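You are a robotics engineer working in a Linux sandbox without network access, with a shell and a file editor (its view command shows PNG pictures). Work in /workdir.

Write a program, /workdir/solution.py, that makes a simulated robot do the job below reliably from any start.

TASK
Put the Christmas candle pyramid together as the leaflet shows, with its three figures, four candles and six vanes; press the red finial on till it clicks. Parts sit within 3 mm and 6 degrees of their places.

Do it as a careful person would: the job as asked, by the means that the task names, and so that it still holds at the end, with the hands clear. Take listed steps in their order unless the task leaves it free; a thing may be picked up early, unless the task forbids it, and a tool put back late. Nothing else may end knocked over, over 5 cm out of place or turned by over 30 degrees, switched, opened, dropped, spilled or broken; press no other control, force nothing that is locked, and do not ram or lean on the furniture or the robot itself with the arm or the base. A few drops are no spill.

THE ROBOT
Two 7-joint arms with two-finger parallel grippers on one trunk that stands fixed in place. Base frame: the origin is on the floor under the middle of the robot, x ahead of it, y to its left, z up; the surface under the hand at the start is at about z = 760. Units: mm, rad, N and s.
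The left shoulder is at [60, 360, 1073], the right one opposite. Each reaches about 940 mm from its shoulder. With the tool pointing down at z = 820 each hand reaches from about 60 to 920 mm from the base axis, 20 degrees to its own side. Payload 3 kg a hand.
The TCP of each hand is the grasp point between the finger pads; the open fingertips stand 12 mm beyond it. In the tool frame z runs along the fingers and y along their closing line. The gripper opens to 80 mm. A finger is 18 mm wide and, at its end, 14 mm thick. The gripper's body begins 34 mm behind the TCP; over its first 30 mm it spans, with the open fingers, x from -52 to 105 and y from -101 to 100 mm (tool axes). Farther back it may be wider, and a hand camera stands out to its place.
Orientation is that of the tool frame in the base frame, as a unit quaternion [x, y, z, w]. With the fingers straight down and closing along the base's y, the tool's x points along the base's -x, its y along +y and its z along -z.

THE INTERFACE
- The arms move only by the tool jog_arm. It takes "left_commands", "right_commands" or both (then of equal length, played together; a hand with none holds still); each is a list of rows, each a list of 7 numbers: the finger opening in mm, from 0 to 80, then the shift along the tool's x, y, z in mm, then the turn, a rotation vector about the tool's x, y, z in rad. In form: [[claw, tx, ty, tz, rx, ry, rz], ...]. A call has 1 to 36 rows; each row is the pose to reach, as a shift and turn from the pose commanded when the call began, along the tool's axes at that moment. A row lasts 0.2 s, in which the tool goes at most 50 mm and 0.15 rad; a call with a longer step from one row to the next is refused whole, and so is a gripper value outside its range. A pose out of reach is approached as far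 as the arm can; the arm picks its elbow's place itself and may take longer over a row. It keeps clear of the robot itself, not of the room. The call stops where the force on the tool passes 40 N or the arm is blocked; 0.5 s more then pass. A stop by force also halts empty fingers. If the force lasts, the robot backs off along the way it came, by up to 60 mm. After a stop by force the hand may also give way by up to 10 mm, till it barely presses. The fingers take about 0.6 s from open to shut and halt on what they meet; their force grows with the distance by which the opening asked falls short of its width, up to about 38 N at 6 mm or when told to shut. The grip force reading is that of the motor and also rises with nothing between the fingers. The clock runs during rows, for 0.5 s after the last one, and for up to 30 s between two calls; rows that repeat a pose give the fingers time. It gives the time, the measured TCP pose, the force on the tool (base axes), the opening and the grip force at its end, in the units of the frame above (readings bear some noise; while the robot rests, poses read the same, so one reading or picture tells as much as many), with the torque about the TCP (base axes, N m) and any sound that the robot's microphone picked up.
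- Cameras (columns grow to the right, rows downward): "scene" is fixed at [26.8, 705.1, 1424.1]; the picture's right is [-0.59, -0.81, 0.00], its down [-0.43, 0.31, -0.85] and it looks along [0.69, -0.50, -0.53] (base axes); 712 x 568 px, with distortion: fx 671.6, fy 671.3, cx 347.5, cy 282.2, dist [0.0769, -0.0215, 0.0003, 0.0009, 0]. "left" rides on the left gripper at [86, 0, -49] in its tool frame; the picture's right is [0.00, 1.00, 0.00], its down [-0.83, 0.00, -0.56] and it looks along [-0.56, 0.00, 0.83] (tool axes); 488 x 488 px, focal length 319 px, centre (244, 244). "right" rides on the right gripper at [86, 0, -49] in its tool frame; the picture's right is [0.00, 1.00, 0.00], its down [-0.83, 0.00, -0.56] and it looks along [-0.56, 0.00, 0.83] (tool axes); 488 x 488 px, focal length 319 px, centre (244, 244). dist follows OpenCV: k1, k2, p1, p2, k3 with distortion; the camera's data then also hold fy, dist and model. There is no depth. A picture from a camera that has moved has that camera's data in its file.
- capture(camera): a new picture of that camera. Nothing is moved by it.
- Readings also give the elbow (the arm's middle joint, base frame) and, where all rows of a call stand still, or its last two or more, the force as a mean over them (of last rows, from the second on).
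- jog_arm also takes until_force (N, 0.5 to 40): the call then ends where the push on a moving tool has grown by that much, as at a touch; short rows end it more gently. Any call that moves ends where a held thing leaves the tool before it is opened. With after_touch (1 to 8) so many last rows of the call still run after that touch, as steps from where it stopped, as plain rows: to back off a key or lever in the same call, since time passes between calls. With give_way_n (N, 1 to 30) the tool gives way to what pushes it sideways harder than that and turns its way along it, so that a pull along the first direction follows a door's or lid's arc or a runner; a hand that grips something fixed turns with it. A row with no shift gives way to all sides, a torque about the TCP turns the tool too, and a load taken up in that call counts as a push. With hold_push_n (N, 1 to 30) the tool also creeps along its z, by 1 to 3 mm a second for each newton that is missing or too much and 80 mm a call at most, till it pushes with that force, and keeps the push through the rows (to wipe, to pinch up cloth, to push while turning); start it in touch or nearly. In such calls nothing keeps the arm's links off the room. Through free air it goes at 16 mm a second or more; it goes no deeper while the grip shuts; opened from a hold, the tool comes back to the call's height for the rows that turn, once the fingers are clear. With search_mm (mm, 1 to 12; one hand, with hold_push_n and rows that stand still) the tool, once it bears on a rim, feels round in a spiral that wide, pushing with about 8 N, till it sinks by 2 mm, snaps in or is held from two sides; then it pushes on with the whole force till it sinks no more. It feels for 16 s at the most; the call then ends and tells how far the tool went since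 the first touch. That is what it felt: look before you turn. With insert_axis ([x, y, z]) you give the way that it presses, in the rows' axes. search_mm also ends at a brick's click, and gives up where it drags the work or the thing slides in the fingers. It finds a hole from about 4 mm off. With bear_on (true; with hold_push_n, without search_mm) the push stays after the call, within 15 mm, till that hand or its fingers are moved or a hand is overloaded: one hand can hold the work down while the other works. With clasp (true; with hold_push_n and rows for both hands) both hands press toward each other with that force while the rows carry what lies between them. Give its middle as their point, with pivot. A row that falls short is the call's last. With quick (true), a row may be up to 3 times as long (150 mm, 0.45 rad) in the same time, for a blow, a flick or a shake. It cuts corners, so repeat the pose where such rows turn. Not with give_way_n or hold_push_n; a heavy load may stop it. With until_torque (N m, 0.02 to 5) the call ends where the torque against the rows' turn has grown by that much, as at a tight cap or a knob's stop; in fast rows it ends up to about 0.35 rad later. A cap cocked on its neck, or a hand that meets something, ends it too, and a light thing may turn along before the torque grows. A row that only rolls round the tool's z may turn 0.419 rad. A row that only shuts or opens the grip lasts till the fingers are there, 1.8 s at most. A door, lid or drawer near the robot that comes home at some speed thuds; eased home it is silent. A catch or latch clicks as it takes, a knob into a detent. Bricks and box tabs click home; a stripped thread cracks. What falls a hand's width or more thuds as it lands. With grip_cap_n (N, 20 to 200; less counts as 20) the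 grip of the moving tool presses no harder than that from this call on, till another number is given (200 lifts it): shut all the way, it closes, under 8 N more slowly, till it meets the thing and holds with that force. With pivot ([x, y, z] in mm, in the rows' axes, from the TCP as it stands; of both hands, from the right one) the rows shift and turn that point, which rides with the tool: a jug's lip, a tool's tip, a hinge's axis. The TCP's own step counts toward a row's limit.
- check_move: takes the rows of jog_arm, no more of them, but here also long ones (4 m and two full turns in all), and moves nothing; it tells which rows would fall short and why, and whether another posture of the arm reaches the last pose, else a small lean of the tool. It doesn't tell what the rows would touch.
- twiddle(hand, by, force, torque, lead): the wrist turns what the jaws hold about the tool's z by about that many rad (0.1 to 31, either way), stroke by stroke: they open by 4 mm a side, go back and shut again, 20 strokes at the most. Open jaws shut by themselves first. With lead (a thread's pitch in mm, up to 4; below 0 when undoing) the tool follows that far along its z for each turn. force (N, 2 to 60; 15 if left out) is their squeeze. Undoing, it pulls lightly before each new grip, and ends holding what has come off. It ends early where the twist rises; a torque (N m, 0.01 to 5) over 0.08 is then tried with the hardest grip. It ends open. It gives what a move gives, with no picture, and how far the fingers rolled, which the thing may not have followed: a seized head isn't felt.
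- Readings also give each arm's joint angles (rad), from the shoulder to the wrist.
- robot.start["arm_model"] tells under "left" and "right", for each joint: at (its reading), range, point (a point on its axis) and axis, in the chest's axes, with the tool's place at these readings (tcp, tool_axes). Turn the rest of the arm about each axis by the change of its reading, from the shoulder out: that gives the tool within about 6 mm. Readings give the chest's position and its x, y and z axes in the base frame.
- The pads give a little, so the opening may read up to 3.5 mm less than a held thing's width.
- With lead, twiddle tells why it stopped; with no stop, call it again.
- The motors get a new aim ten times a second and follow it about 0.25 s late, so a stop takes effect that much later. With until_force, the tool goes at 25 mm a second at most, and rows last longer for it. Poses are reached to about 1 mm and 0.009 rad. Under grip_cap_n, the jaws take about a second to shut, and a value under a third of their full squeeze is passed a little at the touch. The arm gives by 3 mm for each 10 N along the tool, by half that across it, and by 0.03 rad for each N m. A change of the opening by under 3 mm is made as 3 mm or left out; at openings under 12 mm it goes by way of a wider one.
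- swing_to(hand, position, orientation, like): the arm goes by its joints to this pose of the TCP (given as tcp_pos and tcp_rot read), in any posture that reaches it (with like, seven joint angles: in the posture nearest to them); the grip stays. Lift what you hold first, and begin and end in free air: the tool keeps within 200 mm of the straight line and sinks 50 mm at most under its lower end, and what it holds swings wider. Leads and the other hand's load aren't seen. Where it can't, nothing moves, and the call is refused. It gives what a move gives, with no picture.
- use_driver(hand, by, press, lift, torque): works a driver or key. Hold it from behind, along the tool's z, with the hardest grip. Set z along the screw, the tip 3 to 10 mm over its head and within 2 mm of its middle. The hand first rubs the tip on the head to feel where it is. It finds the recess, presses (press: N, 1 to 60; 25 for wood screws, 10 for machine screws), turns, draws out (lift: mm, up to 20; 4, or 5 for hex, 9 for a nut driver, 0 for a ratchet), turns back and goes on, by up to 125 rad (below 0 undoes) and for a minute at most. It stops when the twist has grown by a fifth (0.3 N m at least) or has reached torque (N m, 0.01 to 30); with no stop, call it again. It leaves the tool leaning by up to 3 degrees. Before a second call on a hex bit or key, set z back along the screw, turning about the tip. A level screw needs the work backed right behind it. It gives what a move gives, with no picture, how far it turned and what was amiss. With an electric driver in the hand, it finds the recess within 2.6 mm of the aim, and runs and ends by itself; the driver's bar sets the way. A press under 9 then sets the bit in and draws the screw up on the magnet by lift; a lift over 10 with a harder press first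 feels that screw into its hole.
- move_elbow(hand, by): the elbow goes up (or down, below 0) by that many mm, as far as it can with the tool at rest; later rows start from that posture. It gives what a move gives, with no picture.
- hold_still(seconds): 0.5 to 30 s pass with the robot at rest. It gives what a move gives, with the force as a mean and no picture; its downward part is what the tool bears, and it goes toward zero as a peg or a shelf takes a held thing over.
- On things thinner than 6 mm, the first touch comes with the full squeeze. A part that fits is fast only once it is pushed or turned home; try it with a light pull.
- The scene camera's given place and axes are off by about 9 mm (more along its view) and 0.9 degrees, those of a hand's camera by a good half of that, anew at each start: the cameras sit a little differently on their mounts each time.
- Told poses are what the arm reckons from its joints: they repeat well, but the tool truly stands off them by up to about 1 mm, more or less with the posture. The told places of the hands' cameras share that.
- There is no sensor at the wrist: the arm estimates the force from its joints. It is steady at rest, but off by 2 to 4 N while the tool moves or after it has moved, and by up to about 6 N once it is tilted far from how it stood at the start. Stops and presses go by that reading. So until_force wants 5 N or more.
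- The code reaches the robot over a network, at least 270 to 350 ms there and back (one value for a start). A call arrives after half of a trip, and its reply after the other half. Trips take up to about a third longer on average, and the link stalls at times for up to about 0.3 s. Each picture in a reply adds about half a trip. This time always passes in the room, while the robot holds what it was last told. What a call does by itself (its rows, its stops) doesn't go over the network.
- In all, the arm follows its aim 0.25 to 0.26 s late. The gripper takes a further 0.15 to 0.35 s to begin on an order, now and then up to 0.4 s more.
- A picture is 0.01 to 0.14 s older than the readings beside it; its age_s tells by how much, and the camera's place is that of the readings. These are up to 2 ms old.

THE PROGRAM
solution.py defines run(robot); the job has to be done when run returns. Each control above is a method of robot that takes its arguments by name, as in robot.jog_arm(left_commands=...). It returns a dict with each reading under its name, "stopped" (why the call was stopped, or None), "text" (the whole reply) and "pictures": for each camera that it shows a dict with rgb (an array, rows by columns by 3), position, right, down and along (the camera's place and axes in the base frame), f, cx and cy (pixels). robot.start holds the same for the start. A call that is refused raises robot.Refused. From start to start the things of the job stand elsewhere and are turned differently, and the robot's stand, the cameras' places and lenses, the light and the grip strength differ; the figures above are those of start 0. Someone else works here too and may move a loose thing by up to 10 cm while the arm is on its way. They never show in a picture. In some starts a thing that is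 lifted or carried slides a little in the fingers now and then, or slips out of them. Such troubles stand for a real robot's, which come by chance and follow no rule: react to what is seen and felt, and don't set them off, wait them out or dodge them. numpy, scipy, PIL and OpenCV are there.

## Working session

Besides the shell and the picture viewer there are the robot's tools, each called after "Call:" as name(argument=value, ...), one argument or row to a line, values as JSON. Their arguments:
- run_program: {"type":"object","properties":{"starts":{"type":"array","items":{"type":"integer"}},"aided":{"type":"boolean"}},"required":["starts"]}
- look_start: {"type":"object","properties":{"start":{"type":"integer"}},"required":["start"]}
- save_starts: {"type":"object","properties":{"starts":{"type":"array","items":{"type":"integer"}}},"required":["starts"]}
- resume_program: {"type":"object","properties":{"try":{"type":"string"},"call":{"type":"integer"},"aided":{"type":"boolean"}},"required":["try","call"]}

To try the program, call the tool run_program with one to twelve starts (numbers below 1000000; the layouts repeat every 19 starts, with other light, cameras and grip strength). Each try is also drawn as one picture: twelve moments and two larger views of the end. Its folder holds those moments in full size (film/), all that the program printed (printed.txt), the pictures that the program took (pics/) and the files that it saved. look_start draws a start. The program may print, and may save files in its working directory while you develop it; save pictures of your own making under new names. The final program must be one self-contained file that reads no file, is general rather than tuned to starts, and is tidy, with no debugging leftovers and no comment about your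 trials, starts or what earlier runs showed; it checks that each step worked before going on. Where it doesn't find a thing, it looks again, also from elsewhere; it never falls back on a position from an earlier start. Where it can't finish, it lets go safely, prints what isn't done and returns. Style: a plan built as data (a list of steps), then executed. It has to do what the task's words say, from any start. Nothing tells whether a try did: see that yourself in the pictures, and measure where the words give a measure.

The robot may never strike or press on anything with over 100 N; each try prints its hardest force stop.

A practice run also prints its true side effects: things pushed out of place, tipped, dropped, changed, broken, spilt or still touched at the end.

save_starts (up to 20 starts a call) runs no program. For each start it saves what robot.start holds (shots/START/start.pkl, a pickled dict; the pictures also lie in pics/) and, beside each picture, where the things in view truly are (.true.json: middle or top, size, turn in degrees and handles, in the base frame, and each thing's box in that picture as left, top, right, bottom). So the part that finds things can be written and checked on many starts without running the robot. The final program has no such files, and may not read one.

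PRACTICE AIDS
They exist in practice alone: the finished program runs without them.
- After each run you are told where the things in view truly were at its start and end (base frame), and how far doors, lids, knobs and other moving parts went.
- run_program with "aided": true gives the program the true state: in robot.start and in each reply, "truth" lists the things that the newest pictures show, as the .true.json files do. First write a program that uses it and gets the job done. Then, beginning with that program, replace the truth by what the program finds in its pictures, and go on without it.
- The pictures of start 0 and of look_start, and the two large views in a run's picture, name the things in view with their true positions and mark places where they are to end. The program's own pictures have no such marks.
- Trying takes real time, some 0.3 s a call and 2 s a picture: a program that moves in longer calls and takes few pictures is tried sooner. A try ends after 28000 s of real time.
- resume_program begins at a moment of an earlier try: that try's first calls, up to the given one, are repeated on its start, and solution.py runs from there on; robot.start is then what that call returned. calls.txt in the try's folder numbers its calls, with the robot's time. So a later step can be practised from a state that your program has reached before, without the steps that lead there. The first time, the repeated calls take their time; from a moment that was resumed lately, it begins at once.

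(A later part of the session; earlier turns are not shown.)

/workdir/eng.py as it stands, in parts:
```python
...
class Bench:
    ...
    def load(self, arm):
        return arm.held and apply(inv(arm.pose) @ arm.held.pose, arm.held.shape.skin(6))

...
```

```bash
cd /workdir; grep -rih "sound\|thud\|click\|heard" runs --include=*.txt | cut -c1-200 | sort | uniq -c | sort -rn | head; python - <<'E'
import pickle,glob
d=pickle.load(open(glob.glob('shots/*/start.pkl')[0],'rb')); print(d.keys())
E
grep -h "" runs/021_start23/log.txt | tail -42 | cut -c1-200
```

```text
dict_keys(['stopped', 'text', 'time', 'left_tcp_pos', 'left_tcp_rot', 'left_force', 'left_moment', 'left_grip_width', 'left_grasp_force', 'left_joint angles', 'left_elbow', 'right_tcp_pos', 'right_tcp_rot', 'right_force', 'right_moment', 'right_grip_width', 'right_grasp_force', 'right_joint angles', 'right_elbow', 'chest position', 'chest axes', 'pictures', 'arm_model'])
 560   955s     r swing_to   tcp [ 805.5 -148.1  996.9] F [-0.1 -1.2 -0.4] w 28.6 
 561   956s     r swing_to   tcp [ 780.2 -311.1  854.3] F [-0.8 -0.1 -0.3] w 28.6 
 562   956s   track vane  0.88 n2 [ 765.62 -308.7   786.23] yaw -2.1 tilt 3.2
 563   958s     r jog_arm 5  tcp [ 772.8 -309.5  822.5] F [ 0.9  0.5 -0.1] w 28.6 
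 564   958s   track vane  0.84 n2 [ 765.33 -308.79  786.6 ] yaw -2.1 tilt 3.4
 565   961s     r jog_arm 5 {'until_force': 12} tcp [ 767.9 -309.9  800.7] F [-0.3 -1.3  0.1] w 28.6 
 566   962s     r jog_arm 1  tcp [ 767.5 -309.2  801.2] F [-2.   1.2 -0.7] w 11.5 
 567   964s     r jog_arm 7  tcp [ 768.3 -309.4  841.1] F [ 0.5 -0.1 -1.3] w 11.5 
 568   964s   track vane  0.73 n7 in hand [-1.56  0.45  0.94  0.26 -3.36  1.16]
 568   964s choose vane cost 5.2 [ 768.38 -309.79  825.51] yaw -3.1 tilt 1.1 inhand => l[w2 o18 at [62  0 12] lean 77 az 111] -> l[w2 o18 at [61  0 12] lean 90 az 96]
 569   970s     r swing_to   tcp [ 640.1 -179.4  879.7] F [ 1.8 -0.3  0. ] w 11.3 
 570   972s     l jog_arm 1  tcp [809.4 124.2 981.7] F [-2.6 -1.9  0.9] w 17.6 
 571   974s     l swing_to   tcp [ 658.1  -13.  1082.7] F [-0.4 -0.8  2.2] w 17.6 
 572   977s     l swing_to   tcp [594.2 -59.5 905.5] F [-1.8 -1.1  2.1] w 17.6 
 574   977s   track vane  0.63 n3 in hand [-1.77  0.3   1.14  0.52 -3.22  0.79]
 575   980s     l jog_arm 6  tcp [ 612.2 -102.7  895. ] F [-0.3 -1.2 -0.1] w 17.6 
 576   980s   track vane  0.67 n3 in hand [ 1.42 -0.25 -0.44 -1.03 -1.54 -0.62]
 577   982s     l jog_arm 5 {'until_force': 12} tcp [ 620.1 -124.6  889.6] F [-2.8 -0.8  1.4] w 17.6 
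 578   984s     l jog_arm 1  tcp [ 619.9 -124.7  889.7] F [-2.4 -2.6  1. ] w 1.5 
 579   987s     r jog_arm 11  tcp [ 626.2 -186.3  964.4] F [ 0.2 -0.9 -1. ] w 28.4 
 580   987s   track vane  0.77 n3 in hand [-3.9  -0.32  5.06  0.16  0.95  0.81]
 580   987s choose vane cost 0.6 [ 647.3  -183.05  864.59] yaw 111.4 tilt 14.3 inhand  -> l[w2 o18 at [66  4 13] lean 90 az 96]
 581   990s     l swing_to   tcp [ 569.4  -11.8 1003.1] F [-1.3 -2.9  2. ] w 1.5 
 582   992s     l swing_to   tcp [ 757.4  115.6 1032.6] F [-1.3 -3.3  2.2] w 1.5 
 583   994s     r swing_to   tcp [ 686.8  -73.9 1064.8] F [ 1.7 -0.9 -0.3] w 28.4 
 584   996s     r swing_to   tcp [ 731.3   16.8 1032.9] F [-1.3 -1.4  1.5] w 28.4 
 586   996s   track vane  0.76 n9 in hand [-0.16 -0.11  0.57  0.05  0.26  0.02] on host [ -35.15   -2.78   81.7    -0.9    -1.39 -179.17]
 587  1002s     l jog_arm 12 {'until_force': 10} tcp [762.2 110.6 986.8] F [-2.8 -2.3  0.8] w 1.5 
 589  1002s   track vane  0.73 n2 in hand [-0.44 -0.13  0.4   0.07  0.68 -0.27] on host [-29.67   0.47  36.04  -0.53   0.38 179.87]
 590  1005s     l jog_arm 4 {'until_force': 10} tcp [761.6 110.6 986.5] F [-2.6 -2.1  2. ] w 1.5 
 592  1005s   track vane  0.75 n2 in hand [ 0.04 -0.13  0.49  0.07  0.25 -0.26] on host [ -30.3    -0.08   35.17   -0.6    -0.02 -179.7 ]
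 593  1008s     l jog_arm 4 {'until_force': 10} tcp [762.  111.1 985.9] F [-1.4 -1.6  2.7] w 1.5 
 595  1008s   track vane  0.74 n2 in hand [-0.32 -0.14  0.36  0.07  0.6  -0.4 ] on host [-30.46  -0.14  35.29  -0.42  -0.1  179.43]
 596  1011s     l jog_arm 4 {'until_force': 10} tcp [762.1 110.6 986.2] F [-3.8 -2.4  2.4] w 1.5 
 598  1011s   track vane  0.75 n2 in hand [-0.62 -0.13  0.28  0.07  0.91 -0.34] on host [-30.1    0.41  35.01   0.13   0.14 179.68]
 599  1014s     l jog_arm 4 {'until_force': 10} tcp [761.1 110.1 986.3] F [-2.1 -3.   0.3] w 1.5 
 601  1014s   track vane  0.75 n2 in hand [-0.83 -0.13  0.35  0.1   1.1  -0.25] on host [-29.74  -0.6   35.19  -0.09   0.08 179.49]
 602  1018s     l jog_arm 11 {'until_force': 7} tcp [761.5 110.1 967.4] F [-2.3 -2.5  3.4] w 1.5 
 604  1018s   track vane  0.8 n2 in hand [-0.56 -0.03  0.4   0.35  0.92 -0.45] on host [ -29.85    0.08   16.77   -0.79   -0.45 -179.92]
 605  1023s     l jog_arm 8  tcp [755.5 165.7 967.9] F [-3.  -2.6 -0.7] w 18.6 
 607  1023s   track vane  0.82 n3 [767.21  49.27 955.97] yaw 95.9 tilt 3.6 on host [ -30.32    0.08   17.36    5.04   -0.23 -179.63]
 607  1023s CHECKPOINT 17 call 607 real 288
```

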